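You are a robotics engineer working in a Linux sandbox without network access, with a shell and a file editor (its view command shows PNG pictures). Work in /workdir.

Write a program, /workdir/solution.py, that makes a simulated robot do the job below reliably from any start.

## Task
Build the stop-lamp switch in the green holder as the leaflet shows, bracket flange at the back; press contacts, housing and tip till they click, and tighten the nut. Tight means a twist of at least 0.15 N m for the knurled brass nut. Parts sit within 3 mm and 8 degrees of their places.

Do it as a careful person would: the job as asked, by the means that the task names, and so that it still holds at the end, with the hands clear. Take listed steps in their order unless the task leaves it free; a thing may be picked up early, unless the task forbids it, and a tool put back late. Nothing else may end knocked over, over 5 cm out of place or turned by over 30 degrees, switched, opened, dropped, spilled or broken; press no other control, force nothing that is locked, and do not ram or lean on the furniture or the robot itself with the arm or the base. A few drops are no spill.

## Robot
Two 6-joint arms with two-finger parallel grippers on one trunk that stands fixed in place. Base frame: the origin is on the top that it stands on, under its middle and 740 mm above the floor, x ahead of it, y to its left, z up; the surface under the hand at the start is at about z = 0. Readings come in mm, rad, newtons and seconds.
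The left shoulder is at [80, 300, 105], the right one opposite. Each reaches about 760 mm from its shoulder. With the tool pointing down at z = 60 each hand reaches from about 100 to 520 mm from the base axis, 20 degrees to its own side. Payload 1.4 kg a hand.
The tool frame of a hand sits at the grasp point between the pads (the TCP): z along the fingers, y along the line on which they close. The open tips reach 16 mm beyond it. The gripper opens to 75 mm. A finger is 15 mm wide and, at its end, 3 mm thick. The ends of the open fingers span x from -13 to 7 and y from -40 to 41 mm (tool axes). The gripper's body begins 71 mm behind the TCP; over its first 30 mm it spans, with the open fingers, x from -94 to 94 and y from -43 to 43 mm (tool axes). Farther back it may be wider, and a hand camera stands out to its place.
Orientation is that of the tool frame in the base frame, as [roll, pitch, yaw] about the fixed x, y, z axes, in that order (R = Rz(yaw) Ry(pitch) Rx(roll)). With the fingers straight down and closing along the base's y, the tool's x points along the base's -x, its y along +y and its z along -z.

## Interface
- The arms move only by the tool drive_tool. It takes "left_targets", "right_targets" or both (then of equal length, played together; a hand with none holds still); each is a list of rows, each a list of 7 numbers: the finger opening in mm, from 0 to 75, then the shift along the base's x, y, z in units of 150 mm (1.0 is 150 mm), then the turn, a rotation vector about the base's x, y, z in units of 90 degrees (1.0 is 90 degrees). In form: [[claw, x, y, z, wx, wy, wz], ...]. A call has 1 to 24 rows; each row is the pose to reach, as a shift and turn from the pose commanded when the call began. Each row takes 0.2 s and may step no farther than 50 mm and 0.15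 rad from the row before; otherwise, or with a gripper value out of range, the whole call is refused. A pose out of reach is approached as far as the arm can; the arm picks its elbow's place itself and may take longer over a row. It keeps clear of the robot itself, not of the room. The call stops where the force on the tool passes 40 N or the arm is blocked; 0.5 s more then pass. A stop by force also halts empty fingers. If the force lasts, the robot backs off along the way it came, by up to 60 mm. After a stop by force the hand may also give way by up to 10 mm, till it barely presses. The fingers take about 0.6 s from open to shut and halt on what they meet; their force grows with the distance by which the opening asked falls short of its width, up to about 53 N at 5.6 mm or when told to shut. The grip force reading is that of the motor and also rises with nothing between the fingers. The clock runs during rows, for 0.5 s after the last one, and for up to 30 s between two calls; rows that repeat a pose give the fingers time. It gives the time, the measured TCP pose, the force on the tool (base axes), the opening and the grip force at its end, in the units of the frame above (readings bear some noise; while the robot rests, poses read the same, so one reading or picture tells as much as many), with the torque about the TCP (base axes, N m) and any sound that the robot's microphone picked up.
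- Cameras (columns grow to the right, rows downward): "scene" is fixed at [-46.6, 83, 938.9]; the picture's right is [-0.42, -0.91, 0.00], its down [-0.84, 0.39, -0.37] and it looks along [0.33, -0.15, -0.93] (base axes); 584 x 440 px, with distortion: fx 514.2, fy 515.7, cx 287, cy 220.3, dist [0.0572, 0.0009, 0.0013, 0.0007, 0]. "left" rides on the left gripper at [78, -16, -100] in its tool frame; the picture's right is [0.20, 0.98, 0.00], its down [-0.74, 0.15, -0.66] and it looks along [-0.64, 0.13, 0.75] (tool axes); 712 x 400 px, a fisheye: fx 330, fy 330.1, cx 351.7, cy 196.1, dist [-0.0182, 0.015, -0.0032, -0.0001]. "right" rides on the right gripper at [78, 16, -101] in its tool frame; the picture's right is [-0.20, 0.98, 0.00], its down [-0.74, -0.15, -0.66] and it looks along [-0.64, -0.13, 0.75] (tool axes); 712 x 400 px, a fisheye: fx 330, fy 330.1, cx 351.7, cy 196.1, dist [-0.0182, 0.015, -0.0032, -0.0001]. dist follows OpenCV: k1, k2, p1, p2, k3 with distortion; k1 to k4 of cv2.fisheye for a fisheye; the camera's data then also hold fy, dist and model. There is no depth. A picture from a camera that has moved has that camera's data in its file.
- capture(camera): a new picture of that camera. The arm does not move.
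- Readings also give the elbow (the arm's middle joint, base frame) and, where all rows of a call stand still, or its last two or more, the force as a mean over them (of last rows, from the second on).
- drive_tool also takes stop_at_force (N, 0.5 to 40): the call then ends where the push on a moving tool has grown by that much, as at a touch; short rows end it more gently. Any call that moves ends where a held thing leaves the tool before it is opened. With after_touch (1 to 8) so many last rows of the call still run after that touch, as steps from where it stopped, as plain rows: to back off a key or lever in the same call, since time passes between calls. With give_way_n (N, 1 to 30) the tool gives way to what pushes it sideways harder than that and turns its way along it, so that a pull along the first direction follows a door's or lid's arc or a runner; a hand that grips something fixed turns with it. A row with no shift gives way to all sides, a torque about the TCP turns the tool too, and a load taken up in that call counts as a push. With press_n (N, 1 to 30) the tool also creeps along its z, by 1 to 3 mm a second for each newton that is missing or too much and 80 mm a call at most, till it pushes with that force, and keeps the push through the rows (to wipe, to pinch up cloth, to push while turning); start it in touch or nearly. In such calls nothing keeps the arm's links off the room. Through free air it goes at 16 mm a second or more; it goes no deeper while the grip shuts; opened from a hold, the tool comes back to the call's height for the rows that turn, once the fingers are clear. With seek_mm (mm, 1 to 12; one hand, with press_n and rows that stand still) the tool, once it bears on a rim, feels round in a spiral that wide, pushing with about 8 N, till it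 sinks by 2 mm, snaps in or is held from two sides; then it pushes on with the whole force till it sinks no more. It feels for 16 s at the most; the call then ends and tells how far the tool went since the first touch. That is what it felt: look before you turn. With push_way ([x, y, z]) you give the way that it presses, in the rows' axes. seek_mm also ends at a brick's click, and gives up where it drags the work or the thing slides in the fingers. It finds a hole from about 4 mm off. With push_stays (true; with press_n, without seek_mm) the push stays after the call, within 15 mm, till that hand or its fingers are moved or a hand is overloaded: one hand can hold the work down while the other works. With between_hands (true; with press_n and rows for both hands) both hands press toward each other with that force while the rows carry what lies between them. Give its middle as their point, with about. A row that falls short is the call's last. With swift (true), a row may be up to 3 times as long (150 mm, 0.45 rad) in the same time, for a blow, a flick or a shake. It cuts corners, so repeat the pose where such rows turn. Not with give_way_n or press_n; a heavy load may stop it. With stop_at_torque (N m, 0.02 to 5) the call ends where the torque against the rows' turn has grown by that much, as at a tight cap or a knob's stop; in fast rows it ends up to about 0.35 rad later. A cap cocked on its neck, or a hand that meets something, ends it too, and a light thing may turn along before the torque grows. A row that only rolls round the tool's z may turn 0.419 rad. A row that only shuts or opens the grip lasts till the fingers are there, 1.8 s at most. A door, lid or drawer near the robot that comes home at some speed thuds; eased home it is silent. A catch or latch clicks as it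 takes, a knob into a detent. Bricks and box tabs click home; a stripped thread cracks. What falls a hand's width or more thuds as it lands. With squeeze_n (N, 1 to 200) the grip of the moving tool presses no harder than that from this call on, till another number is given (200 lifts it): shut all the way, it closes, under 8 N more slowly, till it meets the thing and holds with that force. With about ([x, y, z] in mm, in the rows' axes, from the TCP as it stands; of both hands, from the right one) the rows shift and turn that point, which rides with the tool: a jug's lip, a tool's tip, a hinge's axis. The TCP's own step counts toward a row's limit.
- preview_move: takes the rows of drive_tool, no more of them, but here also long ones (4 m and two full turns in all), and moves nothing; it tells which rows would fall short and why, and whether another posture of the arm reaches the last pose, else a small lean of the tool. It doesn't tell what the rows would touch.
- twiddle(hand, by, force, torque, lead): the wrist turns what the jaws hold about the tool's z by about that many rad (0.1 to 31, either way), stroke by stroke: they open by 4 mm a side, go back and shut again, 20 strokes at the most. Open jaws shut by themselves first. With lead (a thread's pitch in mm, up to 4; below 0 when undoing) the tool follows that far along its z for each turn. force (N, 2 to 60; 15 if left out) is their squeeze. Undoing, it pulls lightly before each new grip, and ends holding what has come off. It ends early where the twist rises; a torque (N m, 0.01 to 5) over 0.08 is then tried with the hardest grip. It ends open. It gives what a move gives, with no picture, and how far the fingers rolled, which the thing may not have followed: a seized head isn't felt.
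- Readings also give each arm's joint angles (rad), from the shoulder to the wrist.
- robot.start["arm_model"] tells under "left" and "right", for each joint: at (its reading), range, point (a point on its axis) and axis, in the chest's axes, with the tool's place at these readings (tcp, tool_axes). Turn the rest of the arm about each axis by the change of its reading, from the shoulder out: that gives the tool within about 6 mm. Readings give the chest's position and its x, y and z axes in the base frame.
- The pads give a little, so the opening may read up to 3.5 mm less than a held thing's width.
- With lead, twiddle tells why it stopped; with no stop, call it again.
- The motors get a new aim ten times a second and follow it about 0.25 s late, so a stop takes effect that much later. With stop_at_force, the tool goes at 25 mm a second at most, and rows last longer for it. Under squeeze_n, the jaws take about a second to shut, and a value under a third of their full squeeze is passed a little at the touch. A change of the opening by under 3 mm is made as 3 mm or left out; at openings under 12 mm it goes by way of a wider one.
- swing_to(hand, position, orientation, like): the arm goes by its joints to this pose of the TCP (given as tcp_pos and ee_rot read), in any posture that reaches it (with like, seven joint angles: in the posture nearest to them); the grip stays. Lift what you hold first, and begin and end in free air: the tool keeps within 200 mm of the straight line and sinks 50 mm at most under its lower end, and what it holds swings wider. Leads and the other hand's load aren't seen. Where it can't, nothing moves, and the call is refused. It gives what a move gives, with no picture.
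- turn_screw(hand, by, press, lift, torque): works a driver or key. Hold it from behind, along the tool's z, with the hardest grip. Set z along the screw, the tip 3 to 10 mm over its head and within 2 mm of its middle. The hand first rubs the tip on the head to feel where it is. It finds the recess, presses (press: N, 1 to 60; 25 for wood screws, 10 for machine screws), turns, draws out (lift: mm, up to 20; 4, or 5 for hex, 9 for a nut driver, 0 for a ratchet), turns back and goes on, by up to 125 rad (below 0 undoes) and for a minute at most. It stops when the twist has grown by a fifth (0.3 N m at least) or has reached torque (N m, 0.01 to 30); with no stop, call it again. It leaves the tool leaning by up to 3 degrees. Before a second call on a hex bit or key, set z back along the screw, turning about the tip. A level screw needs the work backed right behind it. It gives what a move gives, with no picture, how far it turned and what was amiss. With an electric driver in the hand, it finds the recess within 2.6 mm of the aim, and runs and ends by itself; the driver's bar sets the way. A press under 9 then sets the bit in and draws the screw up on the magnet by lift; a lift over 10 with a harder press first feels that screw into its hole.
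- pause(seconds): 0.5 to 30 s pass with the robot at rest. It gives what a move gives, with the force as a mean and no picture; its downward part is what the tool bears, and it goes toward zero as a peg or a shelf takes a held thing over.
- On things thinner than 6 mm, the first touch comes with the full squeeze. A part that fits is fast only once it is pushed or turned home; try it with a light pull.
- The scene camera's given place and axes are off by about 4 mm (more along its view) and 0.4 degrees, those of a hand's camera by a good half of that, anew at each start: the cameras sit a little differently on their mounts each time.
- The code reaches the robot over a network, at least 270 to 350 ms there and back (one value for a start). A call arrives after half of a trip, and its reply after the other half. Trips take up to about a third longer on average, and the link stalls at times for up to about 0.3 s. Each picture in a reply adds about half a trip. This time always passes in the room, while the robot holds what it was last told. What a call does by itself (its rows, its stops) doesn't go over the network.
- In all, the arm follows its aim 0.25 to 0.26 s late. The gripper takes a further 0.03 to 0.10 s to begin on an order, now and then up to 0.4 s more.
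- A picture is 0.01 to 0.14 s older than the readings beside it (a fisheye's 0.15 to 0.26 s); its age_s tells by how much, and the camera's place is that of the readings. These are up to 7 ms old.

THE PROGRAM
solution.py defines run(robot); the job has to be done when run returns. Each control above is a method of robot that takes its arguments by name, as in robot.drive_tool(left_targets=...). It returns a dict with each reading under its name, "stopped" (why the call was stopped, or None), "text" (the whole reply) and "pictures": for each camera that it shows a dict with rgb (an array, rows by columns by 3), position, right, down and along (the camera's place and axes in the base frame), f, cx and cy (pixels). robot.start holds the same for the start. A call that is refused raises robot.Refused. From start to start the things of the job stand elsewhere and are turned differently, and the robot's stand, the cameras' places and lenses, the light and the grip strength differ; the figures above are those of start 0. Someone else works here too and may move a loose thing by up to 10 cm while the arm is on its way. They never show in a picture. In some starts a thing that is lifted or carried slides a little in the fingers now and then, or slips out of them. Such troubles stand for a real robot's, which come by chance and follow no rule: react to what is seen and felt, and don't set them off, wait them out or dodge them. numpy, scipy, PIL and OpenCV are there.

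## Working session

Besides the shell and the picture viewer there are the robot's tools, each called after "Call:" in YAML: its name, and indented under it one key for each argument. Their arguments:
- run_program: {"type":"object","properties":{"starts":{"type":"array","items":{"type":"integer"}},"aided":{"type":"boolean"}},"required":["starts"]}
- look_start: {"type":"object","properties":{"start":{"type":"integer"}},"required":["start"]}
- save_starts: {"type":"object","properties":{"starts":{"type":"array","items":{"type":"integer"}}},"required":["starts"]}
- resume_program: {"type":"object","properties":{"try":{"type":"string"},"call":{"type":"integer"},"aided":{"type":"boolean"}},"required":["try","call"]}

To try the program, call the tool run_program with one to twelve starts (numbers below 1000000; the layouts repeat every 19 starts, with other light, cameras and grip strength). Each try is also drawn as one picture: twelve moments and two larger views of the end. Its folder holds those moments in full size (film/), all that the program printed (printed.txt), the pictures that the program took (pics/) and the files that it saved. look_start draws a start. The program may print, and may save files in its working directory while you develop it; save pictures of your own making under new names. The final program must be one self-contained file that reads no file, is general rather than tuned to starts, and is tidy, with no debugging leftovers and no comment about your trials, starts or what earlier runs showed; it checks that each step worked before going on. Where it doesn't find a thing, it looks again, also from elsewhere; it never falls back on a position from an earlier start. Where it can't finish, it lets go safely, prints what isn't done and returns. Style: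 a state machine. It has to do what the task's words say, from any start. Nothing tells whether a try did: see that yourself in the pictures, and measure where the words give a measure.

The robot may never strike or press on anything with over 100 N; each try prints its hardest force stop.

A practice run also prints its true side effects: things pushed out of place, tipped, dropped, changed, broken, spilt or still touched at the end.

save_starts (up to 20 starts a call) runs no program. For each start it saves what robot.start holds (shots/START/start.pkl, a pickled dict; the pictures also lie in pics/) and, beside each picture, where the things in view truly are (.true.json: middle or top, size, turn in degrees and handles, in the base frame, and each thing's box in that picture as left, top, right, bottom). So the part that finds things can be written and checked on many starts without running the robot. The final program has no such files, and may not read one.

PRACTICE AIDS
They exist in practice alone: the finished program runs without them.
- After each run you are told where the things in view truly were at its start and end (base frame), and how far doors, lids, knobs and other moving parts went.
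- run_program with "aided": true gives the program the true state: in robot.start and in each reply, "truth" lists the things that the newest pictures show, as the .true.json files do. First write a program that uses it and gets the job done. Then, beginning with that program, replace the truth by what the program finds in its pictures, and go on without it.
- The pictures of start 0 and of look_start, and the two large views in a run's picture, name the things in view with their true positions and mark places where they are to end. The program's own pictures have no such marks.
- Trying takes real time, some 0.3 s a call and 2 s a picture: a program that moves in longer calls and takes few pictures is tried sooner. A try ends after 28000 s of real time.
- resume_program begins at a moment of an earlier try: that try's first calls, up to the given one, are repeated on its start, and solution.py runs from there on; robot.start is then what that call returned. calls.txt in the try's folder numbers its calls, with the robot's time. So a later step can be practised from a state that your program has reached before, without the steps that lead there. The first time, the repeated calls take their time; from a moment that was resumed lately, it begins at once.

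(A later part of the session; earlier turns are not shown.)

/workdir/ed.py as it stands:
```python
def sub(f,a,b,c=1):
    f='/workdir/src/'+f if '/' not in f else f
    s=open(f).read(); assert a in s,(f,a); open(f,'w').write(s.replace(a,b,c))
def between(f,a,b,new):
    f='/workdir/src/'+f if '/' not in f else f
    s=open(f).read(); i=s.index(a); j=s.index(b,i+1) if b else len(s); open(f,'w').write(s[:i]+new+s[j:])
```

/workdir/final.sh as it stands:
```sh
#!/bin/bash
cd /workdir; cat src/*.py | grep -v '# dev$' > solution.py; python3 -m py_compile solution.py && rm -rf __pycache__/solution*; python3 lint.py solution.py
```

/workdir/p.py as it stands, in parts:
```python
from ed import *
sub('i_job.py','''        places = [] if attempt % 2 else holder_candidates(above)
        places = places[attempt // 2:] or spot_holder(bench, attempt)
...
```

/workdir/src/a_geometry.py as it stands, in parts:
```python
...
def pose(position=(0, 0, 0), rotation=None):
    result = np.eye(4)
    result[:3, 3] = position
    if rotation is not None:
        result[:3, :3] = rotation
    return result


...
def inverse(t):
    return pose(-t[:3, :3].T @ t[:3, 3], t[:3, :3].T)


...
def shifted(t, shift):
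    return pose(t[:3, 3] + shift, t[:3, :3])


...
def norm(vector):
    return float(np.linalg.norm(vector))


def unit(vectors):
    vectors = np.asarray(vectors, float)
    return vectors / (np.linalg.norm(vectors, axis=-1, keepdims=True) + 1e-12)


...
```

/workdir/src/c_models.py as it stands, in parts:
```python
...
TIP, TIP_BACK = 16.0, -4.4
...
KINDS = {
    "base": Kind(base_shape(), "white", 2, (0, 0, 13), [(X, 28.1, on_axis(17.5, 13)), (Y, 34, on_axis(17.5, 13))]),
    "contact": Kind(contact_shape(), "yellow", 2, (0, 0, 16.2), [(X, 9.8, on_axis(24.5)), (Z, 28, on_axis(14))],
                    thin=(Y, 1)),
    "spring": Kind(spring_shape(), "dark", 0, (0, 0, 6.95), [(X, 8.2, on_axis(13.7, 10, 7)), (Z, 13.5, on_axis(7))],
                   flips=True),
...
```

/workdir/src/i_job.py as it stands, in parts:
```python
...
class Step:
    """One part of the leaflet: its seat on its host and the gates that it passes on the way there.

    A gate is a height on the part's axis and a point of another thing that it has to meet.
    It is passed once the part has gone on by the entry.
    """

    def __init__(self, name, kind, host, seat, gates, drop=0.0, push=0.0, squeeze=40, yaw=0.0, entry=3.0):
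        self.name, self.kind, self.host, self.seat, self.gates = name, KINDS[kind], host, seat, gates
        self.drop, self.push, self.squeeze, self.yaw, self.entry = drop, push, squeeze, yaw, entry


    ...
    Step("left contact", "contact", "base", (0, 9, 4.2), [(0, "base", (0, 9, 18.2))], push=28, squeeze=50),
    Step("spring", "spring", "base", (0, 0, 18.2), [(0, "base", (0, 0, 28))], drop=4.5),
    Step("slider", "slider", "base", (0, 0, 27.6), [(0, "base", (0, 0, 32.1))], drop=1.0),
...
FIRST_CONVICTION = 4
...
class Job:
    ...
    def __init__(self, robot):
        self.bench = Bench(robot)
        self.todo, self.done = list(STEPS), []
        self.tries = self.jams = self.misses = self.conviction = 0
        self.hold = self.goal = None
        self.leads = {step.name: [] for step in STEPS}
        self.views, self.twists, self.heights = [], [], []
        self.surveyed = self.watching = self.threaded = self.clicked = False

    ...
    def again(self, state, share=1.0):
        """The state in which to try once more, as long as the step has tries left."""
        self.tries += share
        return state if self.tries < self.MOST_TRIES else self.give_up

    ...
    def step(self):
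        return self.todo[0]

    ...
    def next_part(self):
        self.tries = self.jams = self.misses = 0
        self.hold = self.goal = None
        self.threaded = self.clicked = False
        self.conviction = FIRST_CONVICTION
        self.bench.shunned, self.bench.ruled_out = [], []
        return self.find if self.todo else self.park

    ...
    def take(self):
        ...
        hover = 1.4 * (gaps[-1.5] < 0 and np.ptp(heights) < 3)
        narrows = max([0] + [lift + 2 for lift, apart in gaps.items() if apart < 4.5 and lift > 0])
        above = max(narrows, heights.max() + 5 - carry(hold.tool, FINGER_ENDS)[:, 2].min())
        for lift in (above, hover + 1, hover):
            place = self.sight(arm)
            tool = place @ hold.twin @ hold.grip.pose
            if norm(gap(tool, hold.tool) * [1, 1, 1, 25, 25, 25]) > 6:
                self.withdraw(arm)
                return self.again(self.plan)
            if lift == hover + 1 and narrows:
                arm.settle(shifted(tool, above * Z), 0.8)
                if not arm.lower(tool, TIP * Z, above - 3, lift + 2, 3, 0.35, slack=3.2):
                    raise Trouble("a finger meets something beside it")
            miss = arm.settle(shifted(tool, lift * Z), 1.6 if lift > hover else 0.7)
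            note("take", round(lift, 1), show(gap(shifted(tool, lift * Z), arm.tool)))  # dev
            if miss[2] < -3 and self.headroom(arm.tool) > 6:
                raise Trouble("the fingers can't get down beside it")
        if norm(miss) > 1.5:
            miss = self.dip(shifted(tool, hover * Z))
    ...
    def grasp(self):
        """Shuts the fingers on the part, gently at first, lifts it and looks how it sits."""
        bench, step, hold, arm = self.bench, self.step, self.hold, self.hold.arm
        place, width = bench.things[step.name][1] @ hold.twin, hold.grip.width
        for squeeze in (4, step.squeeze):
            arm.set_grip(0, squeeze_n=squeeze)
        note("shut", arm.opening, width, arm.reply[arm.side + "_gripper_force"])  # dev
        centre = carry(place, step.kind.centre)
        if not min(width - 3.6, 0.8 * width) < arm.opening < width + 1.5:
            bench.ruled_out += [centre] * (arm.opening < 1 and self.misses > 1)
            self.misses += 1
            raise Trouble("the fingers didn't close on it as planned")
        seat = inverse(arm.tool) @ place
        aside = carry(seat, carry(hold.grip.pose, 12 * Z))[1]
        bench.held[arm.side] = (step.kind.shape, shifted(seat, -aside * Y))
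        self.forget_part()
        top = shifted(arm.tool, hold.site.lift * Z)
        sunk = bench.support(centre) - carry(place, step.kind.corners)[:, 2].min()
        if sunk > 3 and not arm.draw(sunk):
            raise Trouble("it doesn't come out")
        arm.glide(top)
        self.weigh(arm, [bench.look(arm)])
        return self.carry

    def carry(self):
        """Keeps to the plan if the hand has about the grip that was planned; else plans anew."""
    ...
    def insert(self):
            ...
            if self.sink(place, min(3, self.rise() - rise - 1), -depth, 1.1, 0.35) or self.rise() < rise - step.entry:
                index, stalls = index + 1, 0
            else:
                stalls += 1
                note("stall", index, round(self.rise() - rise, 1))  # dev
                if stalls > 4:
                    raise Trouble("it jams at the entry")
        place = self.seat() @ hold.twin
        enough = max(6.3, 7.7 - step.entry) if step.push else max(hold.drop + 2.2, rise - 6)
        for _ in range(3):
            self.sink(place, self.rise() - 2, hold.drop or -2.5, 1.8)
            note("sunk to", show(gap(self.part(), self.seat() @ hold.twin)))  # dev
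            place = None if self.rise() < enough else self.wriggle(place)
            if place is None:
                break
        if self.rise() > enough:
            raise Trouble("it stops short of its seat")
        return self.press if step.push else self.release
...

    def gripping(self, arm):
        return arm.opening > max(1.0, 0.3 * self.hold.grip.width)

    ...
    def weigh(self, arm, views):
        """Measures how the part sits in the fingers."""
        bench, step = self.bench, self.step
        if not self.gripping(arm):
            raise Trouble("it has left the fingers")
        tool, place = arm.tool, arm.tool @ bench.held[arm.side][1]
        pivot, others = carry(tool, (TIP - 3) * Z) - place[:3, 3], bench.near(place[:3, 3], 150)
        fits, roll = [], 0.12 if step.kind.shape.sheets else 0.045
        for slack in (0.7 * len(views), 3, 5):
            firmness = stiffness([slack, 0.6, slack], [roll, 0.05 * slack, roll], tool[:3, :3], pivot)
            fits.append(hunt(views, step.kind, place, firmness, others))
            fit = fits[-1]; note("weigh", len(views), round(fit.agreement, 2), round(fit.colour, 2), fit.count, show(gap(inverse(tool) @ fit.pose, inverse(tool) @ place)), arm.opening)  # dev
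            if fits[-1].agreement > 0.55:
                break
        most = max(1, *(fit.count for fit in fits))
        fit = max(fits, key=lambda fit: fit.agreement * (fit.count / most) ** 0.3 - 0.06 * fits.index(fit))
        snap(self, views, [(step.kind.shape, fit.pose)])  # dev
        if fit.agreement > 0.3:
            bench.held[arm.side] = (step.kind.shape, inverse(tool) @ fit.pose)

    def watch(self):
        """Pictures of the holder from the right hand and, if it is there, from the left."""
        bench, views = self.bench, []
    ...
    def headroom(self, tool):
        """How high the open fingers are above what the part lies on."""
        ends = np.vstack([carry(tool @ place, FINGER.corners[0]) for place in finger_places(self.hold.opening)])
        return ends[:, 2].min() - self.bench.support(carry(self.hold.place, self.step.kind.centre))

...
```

View /workdir/v/a.png

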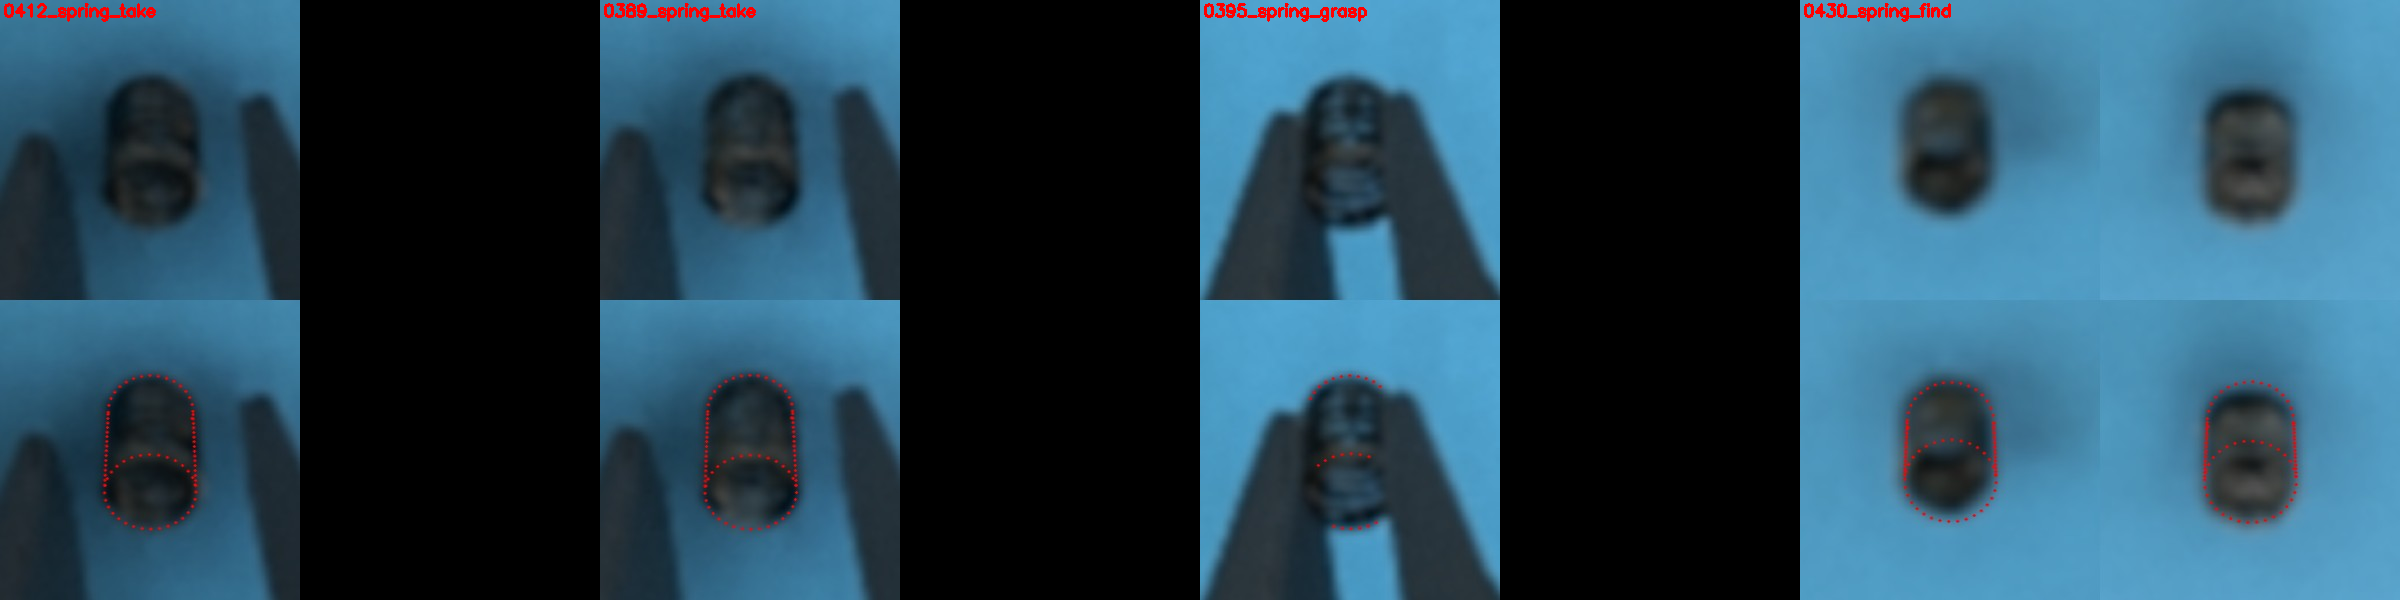

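```bash
cd /workdir && cat > /tmp/e.py <<'EOF'
from ed import *
sub('i_job.py', '''    It is passed once the part has gone on by the entry.
    """

    def __init__(self, name, kind, host, seat, gates, drop=0.0, push=0.0, squeeze=40, yaw=0.0, entry=3.0):
        self.name, self.kind, self.host, self.seat, self.gates = name, KINDS[kind], host, seat, gates
        self.drop, self.push, self.squeeze, self.yaw, self.entry = drop, push, squeeze, yaw, entry
''', '''    It is passed once the part has gone on by the entry. A shy grip stays that far short of its aim.
    """

    def __init__(self, name, kind, host, seat, gates, drop=0.0, push=0.0, squeeze=40, yaw=0.0, entry=3.0, shy=0.0):
        self.name, self.kind, self.host, self.seat, self.gates = name, KINDS[kind], host, seat, gates
        self.drop, self.push, self.squeeze, self.yaw, self.entry, self.shy = drop, push, squeeze, yaw, entry, shy
''')
sub('i_job.py', '[(0, "base", (0, 0, 28))], drop=4.5),', '[(0, "base", (0, 0, 28))], drop=7.2, entry=1.6, shy=2.0),')
sub('i_job.py', 'self.tries = self.jams = self.misses = self.conviction = 0\n        self.hold = self.goal = None\n        self.leads', 'self.tries = self.jams = self.misses = self.conviction = self.shy = 0\n        self.hold = self.goal = None\n        self.leads')
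sub('i_job.py', '''        self.conviction = FIRST_CONVICTION
        self.bench.shunned, self.bench.ruled_out = [], []
''', '''        self.conviction, self.shy = FIRST_CONVICTION, self.step.shy if self.todo else 0
        self.bench.shunned, self.bench.ruled_out = [], []
''')
sub('i_job.py', '''                return self.again(self.plan)
            if lift == hover + 1''', '''                return self.again(self.plan)
            tool = tool @ pose(self.allowance())
            if lift == hover + 1''')
sub('i_job.py', '''        seat = inverse(arm.tool) @ place
        aside''', '''        seat = shifted(inverse(arm.tool) @ place, self.allowance())
        aside''')
sub('i_job.py', '''        enough = max(6.3, 7.7 - step.entry) if step.push else max(hold.drop + 2.2, rise - 6)
''', '''        enough = max(6.3, 7.7 - step.entry) if step.push else max(hold.drop + 2.2, step.drop + 1, rise - 6)
''')
sub('i_job.py', '''    def gripping(self, arm):''', '''    def allowance(self):
        """How far a part well off the ground is taken to lie from where one camera sees it, in the tool's axes."""
        hold = self.hold
        return self.shy * unit(hold.arm.mount[:3, 3] - TIP * Z) * (self.headroom(hold.tool) > 6 and not self.misses)

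    def gripping(self, arm):''')
sub('i_job.py', '''        """Measures how the part sits in the fingers."""''', '''        """Measures how the part sits in the fingers; a grip that proves too deep makes the next one shyer."""''')
sub('i_job.py', '''            bench.held[arm.side] = (step.kind.shape, inverse(tool) @ fit.pose)
''', '''            bench.held[arm.side] = (step.kind.shape, inverse(tool) @ fit.pose)
            before, now = (norm(carry(at, step.kind.centre) - views[0].eye) for at in (place, fit.pose))
            self.shy = np.clip(self.shy + 0.6 * (before - now) * (len(views) > 1), 0, 3.5)
''')
EOF
PYTHONPATH=/workdir python3 /tmp/e.py && ./final.sh && cat exp/cfg_fuzz.py; cat exp/cfg_scatter.py | head -40
```

```text
unused class attr __slots__
3062 lines
def patch(job):
    import os
    k = 0
    while True:
        try: os.mkdir("/tmp/scatter_%d" % k); break
        except FileExistsError: k += 1
    rng = np.random.default_rng(k + int(time.time()) // 10000)
    PLAN = [("slider", "left contact"), ("tip", "bracket"), ("left contact", "spring"), ("base", "washer"), ("bracket", "nut"),
            ("plunger", "slider"), ("housing", "tip"), ("spring", "base"), ("washer", "plunger")][k % 9]
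    note("FUZZ", k, PLAN)
    bench, V, S = job.bench, {}, dict(cycle=0, calls=0, t0=0, which=0, force=False, n=0)
    by = {s.name: s for s in STEPS}
    def true_of(point):
        word = job.step.name.split()[-1]
        c = [t for t in Dev.truth or [] if t["name"].endswith(word) and "switch plunger" not in t["name"]]
        t = min(c, key=lambda t: norm(np.array(t["centre"]) - point), default=None)
        return t and "true %s t%s y%s" % (t["centre"], t.get("tilt"), t.get("yaw"))
    def begin(name):
        for s in STEPS: bench.things.pop("v " + s.name, None)
        for s in STEPS[:STEPS.index(by[name])]: bench.put("v " + s.name, s.kind.shape, V[s.name])
        job.todo = [by[name]] + [s for s in STEPS if s.name != name]; job.done = []
        S["calls"], S["n"] = Dev.calls, 0
    def next_part():
        if not V:
            V["holder"] = bench.holder
            for s in STEPS: V[s.name] = pose(carry(V[s.host], s.seat), bench.holder[:3, :3])
            job.seat = lambda step=None: V[(step or job.step).name]
            job.point_of = lambda name, point: carry(V[name], point)
            begin(PLAN[0])
        t = bench.right.reply["t"]
        if t > 1500: return job.park
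        if S["which"] == 0 and t > 800: S["which"] = 1; begin(PLAN[1])
        Job.next_part(job); S["calls"] = Dev.calls
        return job.find
    def plan():
        place = bench.things[job.step.name][1]; c = carry(place, job.step.kind.centre)
        note("FOUND", job.step.name, c.round(), show_pose(bench, place), true_of(c))
        if S["force"]: S["force"] = False; job.hold = None; return job.shove
        return Job.plan(job)
    def align():
        arm, hold = bench.right, job.hold
        job.approach(arm, hold.tool, hold.site.lift); bench.look(arm)
        note("CYCLE ok", job.step.name, S["n"], "tries", job.tries, "calls", Dev.calls - S["calls"], true_of(job.part()[:3, 3])); S["n"] += 1
        for _ in range(200):
            p = bench.holder[:3, 3] + [rng.uniform(-190, 70), rng.uniform(-230, 190), rng.uniform(75, 125)]
            if norm((p - bench.holder[:3, 3])[:2]) < 55: continue
            q = arm.reach(pose(p, arm.attitude(p, *rng.uniform([-1.5, -0.6, -0.7], [1.5, 0.7, 0.7]))))
            if q is not None and bench.clearance(arm, q) > 10 and bench.go(arm, q): break
        arm.set_grip(arm.opening + 14)
        note("DROP", show_pose(bench, job.part()))
        job.forget_part(carry(job.part(), job.step.kind.centre)); del bench.held["right"]
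        S["force"] = rng.uniform() < 0.15
        return job.next_part
    def give_up():
        note("CYCLE FAIL", job.step.name, S["n"], "calls", Dev.calls - S["calls"])
        try: Job.give_up(job)
        except Exception: pass
        if S["which"]: return job.park
        S["which"] = 1; begin(PLAN[1]); return job.next_part
    def audit(): return job.find
    for f in (next_part, plan, align, give_up, audit): setattr(job, f.__name__, f)
    Job.__getstate__ = lambda s: {a: b for a, b in s.__dict__.items() if not callable(b)}
def patch(job):
    import os
    k = 0
    while True:
        try: os.mkdir("/tmp/scatter_%d" % k); break
        except FileExistsError: k += 1
    rng = np.random.default_rng(k + 100)
    pending = {STEPS[(4 * k + 3 * j) % 11].name for j in range(4)}
    note("SCATTER", k, sorted(pending))
    plain = job.approach
    def approach(arm, tool, lift):
        bench = job.bench
        if arm.side in bench.held and job.step.name in pending:
            over = arm.reach(shifted(tool, lift * Z))
            goal = None if over is None else bench.raised(arm, over, max(14, bench.ceiling + 16 - carry(shifted(tool, lift * Z), FINGER_ENDS)[:, 2].min()))
            path = None if goal is None else bench.route(arm, goal, 8)
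            if path:
                pending.discard(job.step.name)
                rows = arm.spread(path, 36); rows = rows[:max(1, min(len(rows) - 2, int(rng.integers(3, 10))))]
                arm.bias, arm.jitter = np.zeros((2, 6))
                arm.send(rows); arm.set_grip(arm.opening + 14); arm.set_grip(0)
                note("SCATTER drop", job.step.name, show_pose(bench, job.part()))
                arm.forget_command()
                raise Stopped("test drop")
        plain(arm, tool, lift)
    job.approach = approach
    Job.__getstate__ = lambda s: {a: b for a, b in s.__dict__.items() if a != "approach"}
```

```bash
cd /workdir && cat exp/cfg.py && cat build.sh final.sh && ls bak runs | tail -40 && wc -l src/*
```

```text
def stop(name, state, seen=[]):
    if name == "spring" and state == "recover": seen.append(1)
    return name == "slider" or len(seen) > 1
#!/bin/bash
# build.sh [exp file]: concatenates src into solution.py, plus an optional development tail
cd /workdir; cat src/*.py "$@" > solution.py; python3 -m py_compile solution.py && rm -rf __pycache__/solution*
#!/bin/bash
cd /workdir; cat src/*.py | grep -v '# dev$' > solution.py; python3 -m py_compile solution.py && rm -rf __pycache__/solution*; python3 lint.py solution.py
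033_start30
033_start31
033_start33
034_start56
034_start58
034_start63
034_start70
034_start72
034_start74
034_start76
034_start80
034_start85
035_start12
035_start26
035_start32
035_start58
035_start6
035_start70
036_start59
036_start60
036_start62
036_start64
036_start65
036_start67
036_start77
036_start89
036_start99
037_start68
037_start69
037_start71
037_start73
037_start75
037_start78
037_start79
037_start81
037_start82
039_start69
039_start71
039_start77
039_start79
   248 src/a_geometry.py
   388 src/b_vision.py
   300 src/c_models.py
   385 src/d_arm.py
   285 src/e_bench.py
   320 src/f_find.py
   293 src/g_plan.py
   123 src/h_setup.py
   756 src/i_job.py
  3098 total
```

```bash
cd /workdir && diff -ru bak/src_13 src | head -200
```

```text
diff -ru bak/src_13/i_job.py src/i_job.py
--- bak/src_13/i_job.py	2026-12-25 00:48:01.755612265 +0000
+++ src/i_job.py	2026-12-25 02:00:44.505251013 +0000
@@ -6,12 +6,12 @@
     """One part of the leaflet: its seat on its host and the gates that it passes on the way there.
 
     A gate is a height on the part's axis and a point of another thing that it has to meet.
-    It is passed once the part has gone on by the entry.
+    It is passed once the part has gone on by the entry. A shy grip stays that far short of its aim.
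     """
 
-    def __init__(self, name, kind, host, seat, gates, drop=0.0, push=0.0, squeeze=40, yaw=0.0, entry=3.0):
+    def __init__(self, name, kind, host, seat, gates, drop=0.0, push=0.0, squeeze=40, yaw=0.0, entry=3.0, shy=0.0):
         self.name, self.kind, self.host, self.seat, self.gates = name, KINDS[kind], host, seat, gates
-        self.drop, self.push, self.squeeze, self.yaw, self.entry = drop, push, squeeze, yaw, entry
+        self.drop, self.push, self.squeeze, self.yaw, self.entry, self.shy = drop, push, squeeze, yaw, entry, shy
 
 
 PLUNGER_TOP, NECK_TOP = ("plunger", (0, 0, 41)), ("housing", (0, 0, 51))
@@ -19,7 +19,7 @@
     Step("base", "base", "holder", (0, 0, 11), [(0, "holder", (0, 0, 23))]),
     Step("right contact", "contact", "base", (0, -9, 4.2), [(0, "base", (0, -9, 18.2))], push=28, squeeze=50),
     Step("left contact", "contact", "base", (0, 9, 4.2), [(0, "base", (0, 9, 18.2))], push=28, squeeze=50),
-    Step("spring", "spring", "base", (0, 0, 18.2), [(0, "base", (0, 0, 28))], drop=4.5),
+    Step("spring", "spring", "base", (0, 0, 18.2), [(0, "base", (0, 0, 28))], drop=7.2, entry=1.6, shy=2.0),
     Step("slider", "slider", "base", (0, 0, 27.6), [(0, "base", (0, 0, 32.1))], drop=1.0),
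     Step("plunger", "plunger", "slider", (0, 0, 9.4), [(0, "slider", (0, 0, 15.9))]),
     Step("housing", "housing", "base", (0, 0, 14), [(0, *PLUNGER_TOP), (33, *PLUNGER_TOP), (0, "base", (0, 0, 18.2))],
@@ -45,7 +45,7 @@
     def __init__(self, robot):
         self.bench = Bench(robot)
         self.todo, self.done = list(STEPS), []
-        self.tries = self.jams = self.misses = self.conviction = 0
+        self.tries = self.jams = self.misses = self.conviction = self.shy = 0
         self.hold = self.goal = None
         self.leads = {step.name: [] for step in STEPS}
         self.views, self.twists, self.heights = [], [], []
@@ -132,7 +132,7 @@
         self.tries = self.jams = self.misses = 0
         self.hold = self.goal = None
         self.threaded = self.clicked = False
-        self.conviction = FIRST_CONVICTION
+        self.conviction, self.shy = FIRST_CONVICTION, self.step.shy if self.todo else 0
         self.bench.shunned, self.bench.ruled_out = [], []
         return self.find if self.todo else self.park
 
@@ -198,6 +198,7 @@
             if norm(gap(tool, hold.tool) * [1, 1, 1, 25, 25, 25]) > 6:
                 self.withdraw(arm)
                 return self.again(self.plan)
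+            tool = tool @ pose(self.allowance())
             if lift == hover + 1 and narrows:
                 arm.settle(shifted(tool, above * Z), 0.8)
                 if not arm.lower(tool, TIP * Z, above - 3, lift + 2, 3, 0.35, slack=3.2):
@@ -232,7 +233,7 @@
             bench.ruled_out += [centre] * (arm.opening < 1 and self.misses > 1)
             self.misses += 1
             raise Trouble("the fingers didn't close on it as planned")
-        seat = inverse(arm.tool) @ place
+        seat = shifted(inverse(arm.tool) @ place, self.allowance())
         aside = carry(seat, carry(hold.grip.pose, 12 * Z))[1]
         bench.held[arm.side] = (step.kind.shape, shifted(seat, -aside * Y))
         self.forget_part()
@@ -322,7 +323,7 @@
                 if stalls > 4:
                     raise Trouble("it jams at the entry")
         place = self.seat() @ hold.twin
-        enough = max(6.3, 7.7 - step.entry) if step.push else max(hold.drop + 2.2, rise - 6)
+        enough = max(6.3, 7.7 - step.entry) if step.push else max(hold.drop + 2.2, step.drop + 1, rise - 6)
         for _ in range(3):
             self.sink(place, self.rise() - 2, hold.drop or -2.5, 1.8)
             note("sunk to", show(gap(self.part(), self.seat() @ hold.twin)))  # dev
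@@ -538,6 +539,11 @@
         bench.put(step.name, kind.shape, shifted(place, -moved[2] * Z))
         return bench.things[step.name][1]
 
+    def allowance(self):
+        """How far a part well off the ground is taken to lie from where one camera sees it, in the tool's axes."""
+        hold = self.hold
+        return self.shy * unit(hold.arm.mount[:3, 3] - TIP * Z) * (self.headroom(hold.tool) > 6 and not self.misses)
+
     def gripping(self, arm):
         return arm.opening > max(1.0, 0.3 * self.hold.grip.width)
 
@@ -546,7 +552,7 @@
         return Grip(inverse(self.bench.held[self.hold.arm.side][1]), self.hold.grip.width)
 
     def weigh(self, arm, views):
-        """Measures how the part sits in the fingers."""
+        """Measures how the part sits in the fingers; a grip that proves too deep makes the next one shyer."""
         bench, step = self.bench, self.step
         if not self.gripping(arm):
             raise Trouble("it has left the fingers")
@@ -564,6 +570,8 @@
         snap(self, views, [(step.kind.shape, fit.pose)])  # dev
         if fit.agreement > 0.3:
             bench.held[arm.side] = (step.kind.shape, inverse(tool) @ fit.pose)
+            before, now = (norm(carry(at, step.kind.centre) - views[0].eye) for at in (place, fit.pose))
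+            self.shy = np.clip(self.shy + 0.6 * (before - now) * (len(views) > 1), 0, 3.5)
 
     def watch(self):
         """Pictures of the holder from the right hand and, if it is there, from the left."""
```

```bash
cd /workdir && cp -r src bak/src_14 && sed -n 1,420p src/i_job.py
```

```text
# ---------------------------------------------------------------------------- the leaflet

class Step:
    """One part of the leaflet: its seat on its host and the gates that it passes on the way there.

    A gate is a height on the part's axis and a point of another thing that it has to meet.
    It is passed once the part has gone on by the entry. A shy grip stays that far short of its aim.
    """

    def __init__(self, name, kind, host, seat, gates, drop=0.0, push=0.0, squeeze=40, yaw=0.0, entry=3.0, shy=0.0):
        self.name, self.kind, self.host, self.seat, self.gates = name, KINDS[kind], host, seat, gates
        self.drop, self.push, self.squeeze, self.yaw, self.entry, self.shy = drop, push, squeeze, yaw, entry, shy


PLUNGER_TOP, NECK_TOP = ("plunger", (0, 0, 41)), ("housing", (0, 0, 51))
STEPS = [
    Step("base", "base", "holder", (0, 0, 11), [(0, "holder", (0, 0, 23))]),
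    Step("right contact", "contact", "base", (0, -9, 4.2), [(0, "base", (0, -9, 18.2))], push=28, squeeze=50),
    Step("left contact", "contact", "base", (0, 9, 4.2), [(0, "base", (0, 9, 18.2))], push=28, squeeze=50),
    Step("spring", "spring", "base", (0, 0, 18.2), [(0, "base", (0, 0, 28))], drop=7.2, entry=1.6, shy=2.0),
    Step("slider", "slider", "base", (0, 0, 27.6), [(0, "base", (0, 0, 32.1))], drop=1.0),
    Step("plunger", "plunger", "slider", (0, 0, 9.4), [(0, "slider", (0, 0, 15.9))]),
    Step("housing", "housing", "base", (0, 0, 14), [(0, *PLUNGER_TOP), (33, *PLUNGER_TOP), (0, "base", (0, 0, 18.2))],
         push=28, squeeze=50),
    Step("bracket", "bracket", "housing", (0, 0, 34.9), [(0, *PLUNGER_TOP), (0, *NECK_TOP)], drop=1.5,
         yaw=2.5 * DEG),
    Step("washer", "washer", "housing", (0, 0, 36.9), [(0, *PLUNGER_TOP), (0, *NECK_TOP)], drop=6),
    Step("nut", "nut", "housing", (0, 0, 43.9), [(0, *PLUNGER_TOP), (0, *NECK_TOP)]),
    Step("tip", "tip", "plunger", (0, 0, 34), [(0, *PLUNGER_TOP)], push=28, entry=0.2)]
NUT_DOWN, NUT_TWIST, NUT_OPENING, STROKE = 38.9, 0.2, 33.0, 120 * DEG
FIRST_CONVICTION = 4
SEARCH_ORDER = ["housing", "tip", "base", "right contact", "left contact", "slider", "bracket", "nut",
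                "plunger", "spring", "washer"]


# ---------------------------------------------------------------------------- the job

class Job:
    """The state machine. Each state is a method that returns the next state."""

    MOST_TRIES = 12

    def __init__(self, robot):
        self.bench = Bench(robot)
        self.todo, self.done = list(STEPS), []
        self.tries = self.jams = self.misses = self.conviction = self.shy = 0
        self.hold = self.goal = None
        self.leads = {step.name: [] for step in STEPS}
        self.views, self.twists, self.heights = [], [], []
        self.surveyed = self.watching = self.threaded = self.clicked = False

    def run(self, state=None):
        state = state or self.set_up
        while state is not None:
            checkpoint(self, state)  # dev
            try:
                state = state()
            except Exception as trouble:
                print(f"{self.step.name if self.todo else 'end'}: {trouble}")
                note("TROUBLE", Dev.state, trouble if isinstance(trouble, (Stopped, Trouble)) else traceback.format_exc())  # dev
                state = None if state == self.park else self.park if state == self.give_up else self.again(self.recover)
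        print("Not done: " + ", ".join(step.name for step in self.todo) if self.todo else "The switch is built.")

    def again(self, state, share=1.0):
        """The state in which to try once more, as long as the step has tries left."""
        self.tries += share
        return state if self.tries < self.MOST_TRIES else self.give_up

    @property
    def step(self):
        return self.todo[0]

    # ------------------------------------------------------------------------ states

    def set_up(self):
        """Finds the cameras' seats, the holder and the arms' errors, and looks over the table."""
        bench, attempt = self.bench, int(self.tries)
        if not attempt:
            fit_mounts(bench)
        bench.floor, self.views = Floor(), []
        for arm in (bench.left, bench.right):
            arm.sightings, arm.true.errors = [], np.zeros(len(Chain.SPREAD))
        above = bench.look_from_above()
        places = holder_candidates(above)
        if attempt or not places:
            places = spot_holder(bench, attempt) + places
        if not places:
            raise Trouble("the holder doesn't show")
        place = min(places, key=lambda place: sum(norm(place[:3, 3] - tried) < 40 for tried in bench.ruled_out))
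        note("holder", show(gap(place, pose())), len(places))  # dev
        bench.ruled_out.append(place[:3, 3])
        bench.put("holder", HOLDER, place)
        self.map_floor([above, View(bench.robot.start["pictures"]["scene"])])
        for arm in (bench.left, bench.right):
            for view in calibrate(bench, arm):
                self.map_floor([view])
                self.views.append(view)
            if len(arm.sightings) < 4:
                raise Trouble("the hand cameras don't find the holder")
            note("errors", arm.side, len(arm.sightings), (arm.true.errors / Chain.SPREAD).round(1))  # dev
            self.views += sweep(bench, arm)
            if arm is bench.left:
                bench.go(arm, bench.parking(arm))
        return self.survey

    def survey(self):
        """Finds the fixtures and the parts in the pictures taken so far."""
        bench, views = self.bench, self.views
        self.map_floor(views)
        for name in ("rack", "stand"):
            place = locate_fixture(bench, views, name)
            if place is not None:
                bench.put(name, KINDS[name].shape, place)
        for view in views:
            if not view.registered and not register(bench, view):
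                view.pose = view.arm.true.forward(view.joints)[0] @ view.arm.mount
        for step in sorted(STEPS, key=lambda step: SEARCH_ORDER.index(step.name)):
            found = locate(bench, views, step.kind, step.name, [step.kind.upright])
            for rank, (score, place) in enumerate(found[:3]):
                centre, leads = carry(place, step.kind.centre), self.leads[step.name]
                if score > (0.55 if rank else 0.3) and all(norm(centre - lead) > 40 for lead in leads):
                    leads.append(centre)
            if found and found[0][0] > 0.52:
                bench.put(step.name, step.kind.shape, found[0][1])
        self.map_floor([])
        self.views, bench.ceiling, self.surveyed = [], 45, True
        return self.next_part

    def next_part(self):
        self.tries = self.jams = self.misses = 0
        self.hold = self.goal = None
        self.threaded = self.clicked = False
        self.conviction, self.shy = FIRST_CONVICTION, self.step.shy if self.todo else 0
        self.bench.shunned, self.bench.ruled_out = [], []
        return self.find if self.todo else self.park

    def find(self):
        """Makes sure that the step's part has a known pose."""
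        bench, step = self.bench, self.step
        if step.name not in bench.things:
            place = search(bench, step.kind, step.name, self.leads[step.name], self.review)
            if place is None:
                self.tries += self.MOST_TRIES // 2
                raise Trouble("it is nowhere to be seen")
            bench.put(step.name, step.kind.shape, place)
            bench.floor.explain(step.kind.shape, place)
            self.map_floor([])
            self.conviction = FIRST_CONVICTION
        return self.plan

    def plan(self):
        """Chooses the hand, the grip and whether the part has to be put down on the way."""
        bench, step = self.bench, self.step
        place, seat = bench.things[step.name][1], self.seat_site()
        lift = max(26, seat.lift) if norm((place - seat.place)[:2, 3]) < 15 else 26
        way = best_way(bench, seat, source=Site(step.name, step.kind, place, lift))
        self.hold, self.goal, self.jams = *(way[:2] if way else (None, None)), 0
        return self.take if way else self.shove

    def shove(self):
        """Pushes a part that no grip fits over the table to where there is more room."""
        bench, step = self.bench, self.step
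        place, way = bench.things[step.name][1], way_to_shove(bench, step.name, step.kind)
        if way is None:
            raise Trouble("no grip fits")
        arm, tool, shift = way
        note("shove", arm.side, show_pose(bench, tool), shift)  # dev
        arm.grip = 0.0
        self.approach(arm, tool, 25)
        tool = shifted(tool, carry(self.sight(arm), step.kind.centre) - carry(place, step.kind.centre))
        arm.settle(shifted(tool, 18 * Z), 1.5)
        arm.lower(tool, TIP * Z, 12, -8, 1.5, 0.35, slack=3.2)
        tool = shifted(tool, (arm.tool[2, 3] - tool[2, 3]) * Z)
        if carry(tool, FINGER_ENDS)[:, 2].min() < bench.support(carry(place, step.kind.centre)) + 6:
            tool = shifted(tool, min(3, 0.25 * np.ptp(carry(place, step.kind.corners)[:, 2]) - 0.6) * Z)
            for share in (0, 0.5, 1, 0.85):
                arm.glide(shifted(tool, share * shift), 0.0)
        self.withdraw(arm, 15)
        self.forget_part(carry(place, step.kind.centre) + 0.8 * shift)
        return self.again(self.find)

    def take(self):
        """Brings the open fingers round the part, with a new look at each height."""
        bench, step, hold, arm = self.bench, self.step, self.hold, self.hold.arm
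        arm.grip = hold.opening
        self.approach(arm, hold.tool, hold.site.lift)
        heights = carry(hold.place, step.kind.corners)[:, 2]
        gaps = {lift: bench.finger_gap(shifted(hold.tool, lift * Z), hold.opening, (step.name,))
                for lift in (-1.5, *range(6, 34, 3))}
        hover = 1.4 * (gaps[-1.5] < 0 and np.ptp(heights) < 3)
        narrows = max([0] + [lift + 2 for lift, apart in gaps.items() if apart < 4.5 and lift > 0])
        above = max(narrows, heights.max() + 5 - carry(hold.tool, FINGER_ENDS)[:, 2].min())
        for lift in (above, hover + 1, hover):
            place = self.sight(arm)
            tool = place @ hold.twin @ hold.grip.pose
            if norm(gap(tool, hold.tool) * [1, 1, 1, 25, 25, 25]) > 6:
                self.withdraw(arm)
                return self.again(self.plan)
            tool = tool @ pose(self.allowance())
            if lift == hover + 1 and narrows:
                arm.settle(shifted(tool, above * Z), 0.8)
                if not arm.lower(tool, TIP * Z, above - 3, lift + 2, 3, 0.35, slack=3.2):
                    raise Trouble("a finger meets something beside it")
            miss = arm.settle(shifted(tool, lift * Z), 1.6 if lift > hover else 0.7)
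            note("take", round(lift, 1), show(gap(shifted(tool, lift * Z), arm.tool)))  # dev
            if miss[2] < -3 and self.headroom(arm.tool) > 6:
                raise Trouble("the fingers can't get down beside it")
        if norm(miss) > 1.5:
            miss = self.dip(shifted(tool, hover * Z))
        lowest = shifted(tool, (1 - self.headroom(tool)) * Z)
        doubtful = self.misses and not hover and bench.finger_gap(lowest, hold.opening) > 0.5
        if (miss[2] < -1.5 or doubtful) and self.headroom(tool) > -1 and carry(lowest, HAND_ENDS)[:, 2].min() > 8:
            self.feel_ground(lowest)
            miss = self.dip(shifted(tool, hover * Z))
        if miss[2] < -1.5 or norm(miss) > 3:
            raise Trouble("the fingers can't get down beside it")
        if hover:
            arm.lower(tool, TIP * Z, -0.6, -4, 0.8)
            note("touch", show(gap(tool, arm.tool)), arm.force)  # dev
        return self.grasp

    def grasp(self):
        """Shuts the fingers on the part, gently at first, lifts it and looks how it sits."""
        bench, step, hold, arm = self.bench, self.step, self.hold, self.hold.arm
        place, width = bench.things[step.name][1] @ hold.twin, hold.grip.width
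        for squeeze in (4, step.squeeze):
            arm.set_grip(0, squeeze_n=squeeze)
        note("shut", arm.opening, width, arm.reply[arm.side + "_gripper_force"])  # dev
        centre = carry(place, step.kind.centre)
        if not min(width - 3.6, 0.8 * width) < arm.opening < width + 1.5:
            bench.ruled_out += [centre] * (arm.opening < 1 and self.misses > 1)
            self.misses += 1
            raise Trouble("the fingers didn't close on it as planned")
        seat = shifted(inverse(arm.tool) @ place, self.allowance())
        aside = carry(seat, carry(hold.grip.pose, 12 * Z))[1]
        bench.held[arm.side] = (step.kind.shape, shifted(seat, -aside * Y))
        self.forget_part()
        top = shifted(arm.tool, hold.site.lift * Z)
        sunk = bench.support(centre) - carry(place, step.kind.corners)[:, 2].min()
        if sunk > 3 and not arm.draw(sunk):
            raise Trouble("it doesn't come out")
        arm.glide(top)
        self.weigh(arm, [bench.look(arm)])
        return self.carry

    def carry(self):
        """Keeps to the plan if the hand has about the grip that was planned; else plans anew."""
        bench, arm = self.bench, self.hold.arm
        grip = self.grip()
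        if self.goal is None or not grip.near(self.goal.grip):
            way = best_way(bench, self.seat_site(), arm=arm, grip=grip, toll=4 * self.jams)
            if way is None:
                return self.let_fall
            self.goal = way[0]
        self.hold = self.goal
        note("carry", show_hold(bench, self.hold))  # dev
        return self.align if self.hold.site.final else self.put_down

    def put_down(self):
        """Sets the part on the table, to be taken anew."""
        bench, hold, arm = self.bench, self.hold, self.hold.arm
        self.approach(arm, hold.tool, hold.site.lift)
        self.weigh(arm, [bench.look(arm)])
        self.move_part(shifted(hold.place, 6 * Z))
        self.sink(hold.place, 4, hold.drop or -3, 1.2, 0.3)
        self.let_go(hold.place)
        if hold.site.tips_to:
            self.forget_part()
        return self.again(self.find, 0.5)

    def let_fall(self):
        """Lets a part that can't be set down slide from the fingers just over the table."""
        bench, step, arm = self.bench, self.step, self.hold.arm
        spot = next(free_spots(bench, step.name, step.kind, arm))
        tool = pose(spot, arm.attitude(spot, 0, 15 * DEG))
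        points = np.vstack([FINGER_ENDS, carry(bench.held[arm.side][1], step.kind.corners)])
        tool = shifted(tool, (2 - carry(tool, points)[:, 2].min()) * Z)
        self.approach(arm, tool, 30)
        arm.glide(shifted(tool, 6 * Z), 0.9)
        arm.glide(tool)
        arm.set_grip(arm.opening + 14)
        self.forget_part(carry(tool, TIP * Z))
        del bench.held[arm.side]
        self.withdraw(arm, 15)
        return self.again(self.find)

    def align(self):
        """Brings the part over its seat and the left camera beside it, and measures the grip."""
        bench, step, hold = self.bench, self.step, self.hold
        self.approach(bench.right, hold.tool, hold.site.lift)
        busy = [bench.right.reach(shifted(hold.tool, lift * Z)) for lift in (hold.site.lift, 0)] + [bench.right.joints]
        path = way_to_watch(bench, step.kind.shape, shifted(hold.place, hold.site.lift * Z), busy)
        self.watching = path is not None
        if path:
            bench.left.travel(path)
        self.observe()
        if not self.grip().near(hold.grip):
            return self.again(self.carry, 0.5)
        self.move_part(shifted(self.gates()[0][1], 9 * Z), 0.9)
        return self.insert

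    def insert(self):
        """Leads the part through its gates, with a new look and a new try where it stalls."""
        step, hold = self.step, self.hold
        index, stalls, hold.arm.sounds = 0, 0, ""
        while index < len(step.gates):
            rise, place = self.gates()[index]
            if self.rise() > rise + 2 or stalls:
                if self.rise() > rise + 6.5 and index:
                    self.sink(place, self.rise() - rise - 2.5, 4, 2.5)
                self.move_part(shifted(place, 4 * Z))
                self.observe()
                rise, place = self.gates()[index]
                place = shifted(place, 0.7 * (stalls > 1) * turn(Z * (2.1 * stalls + self.jams)) @ X)
            depth = min(step.entry + 1.5, rise - hold.drop)
            if self.sink(place, min(3, self.rise() - rise - 1), -depth, 1.1, 0.35) or self.rise() < rise - step.entry:
                index, stalls = index + 1, 0
            else:
                stalls += 1
                note("stall", index, round(self.rise() - rise, 1))  # dev
                if stalls > 4:
                    raise Trouble("it jams at the entry")
        place = self.seat() @ hold.twin
        enough = max(6.3, 7.7 - step.entry) if step.push else max(hold.drop + 2.2, step.drop + 1, rise - 6)
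        for _ in range(3):
            self.sink(place, self.rise() - 2, hold.drop or -2.5, 1.8)
            note("sunk to", show(gap(self.part(), self.seat() @ hold.twin)))  # dev
            place = None if self.rise() < enough else self.wriggle(place)
            if place is None:
                break
        if self.rise() > enough:
            raise Trouble("it stops short of its seat")
        return self.press if step.push else self.release

    def press(self):
        """Pushes harder and harder, following the part as it gives, till it clicks."""
        step, arm = self.step, self.bench.right
        rest, start, joints = arm.command, arm.tool, arm.joints
        for force in np.arange(4, step.push + 1, 4):
            if "snap" in arm.sounds or self.rise() < -11:
                break
            advance = np.clip(start[2, 3] - arm.tool[2, 3] - 1, 0, 9)
            command = rest + arm.true.solve(shifted(start, -advance * Z), joints) - joints + arm.load(-force * Z)
            arm.send([(arm.command + command) / 2, command, command, command])
            note("press", force, arm.force, show(gap(self.part(), self.seat() @ self.hold.twin)))  # dev
        self.clicked = "snap" in arm.sounds
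        rest = rest + arm.true.solve(shifted(start, min(0, arm.tool[2, 3] - start[2, 3] + 1) * Z), joints) - joints
        arm.send([rest + share * (arm.command - rest) for share in (0.75, 0.5, 0.25, 0, 0)])
        if not self.clicked and not -5 < self.rise() < 0.7:
            raise Trouble("it doesn't click")
        return self.release

    def release(self):
        self.let_go(self.seat())
        return self.check

    def check(self):
        """Looks whether the part sits in its place, from two more sides if that isn't clear."""
        step = self.step
        if not (self.in_place(step, self.watch(), sure=self.clicked) or self.in_place(step, self.look_at_holder())):
            raise Trouble("it doesn't sit in its place")
        return self.reach_nut if step.name == "nut" else self.tick_off

    def reach_nut(self):
        """Sets the open fingers round the nut."""
        bench, arm = self.bench, self.bench.right
        self.threaded, self.watching, arm.grip = True, False, NUT_OPENING
        bench.go(bench.left, bench.parking(bench.left), 8)
        self.approach(arm, self.nut_tool(0), 14)
        self.nut_height()
        arm.settle(shifted(self.nut_tool(0), 11 * Z), 1.3)
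        self.twists, self.heights = [], []
        return self.run_down

    def run_down(self):
        """One stroke with a grip so light that the fingers slip when the nut is down."""
        arm = self.bench.right
        self.grip_nut(10)
        arm.glide(shifted(self.nut_tool(STROKE), -0.6 * Z), 0.0)
        self.twists.append(arm.twist)
        arm.set_grip(NUT_OPENING)
        self.heights.append(self.nut_height())
        note("stroke", round(self.heights[-1], 2), self.twists[-1])  # dev
        down = sum(height < NUT_DOWN + 0.6 for height in self.heights)
        if len(self.heights) > 11 and np.mean(self.heights[-7:-3]) - 0.5 < np.mean(self.heights[-3:]) < NUT_DOWN + 2.2:
            down = 3
        if down > 2 or (down and self.twists[-1] > np.median(self.twists) + 0.08):
            return self.tighten
        if len(self.heights) > 24:
            raise Trouble("it doesn't run down the thread")
        return self.run_down

    def tighten(self):
        """Turns on in small steps with a firm grip, till the twist stays well over that of the free nut."""
        arm, free = self.bench.right, np.median(self.twists)
        self.grip_nut(50)
        for angle in np.arange(2, 110, 2) * DEG:
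            arm.glide(self.nut_tool(angle), 0.0)
            twists = [arm.twist - free]
            while twists[0] > 1.3 * NUT_TWIST and len(twists) < 5:
                arm.send([arm.command] * 2)
                twists.append(arm.twist - free)
            note("tighten", round(angle / DEG), free, np.array(twists), show(gap(arm.tool, self.nut_tool(angle))))  # dev
            if len(twists) > 2 and np.mean(twists[2:]) > NUT_TWIST:
                arm.set_grip(NUT_OPENING + 12)
                self.withdraw(arm, 15)
                print(f"nut: tightened with {np.mean(twists[2:]):.2f} N m")
                if self.nut_height() > NUT_DOWN + 2.5:
                    raise Trouble("it is tight but not down")
                return self.tick_off
        arm.set_grip(NUT_OPENING)
        return self.run_down

    def tick_off(self):
        self.done.append(self.todo.pop(0).name)
        return self.next_part

    def recover(self):
```

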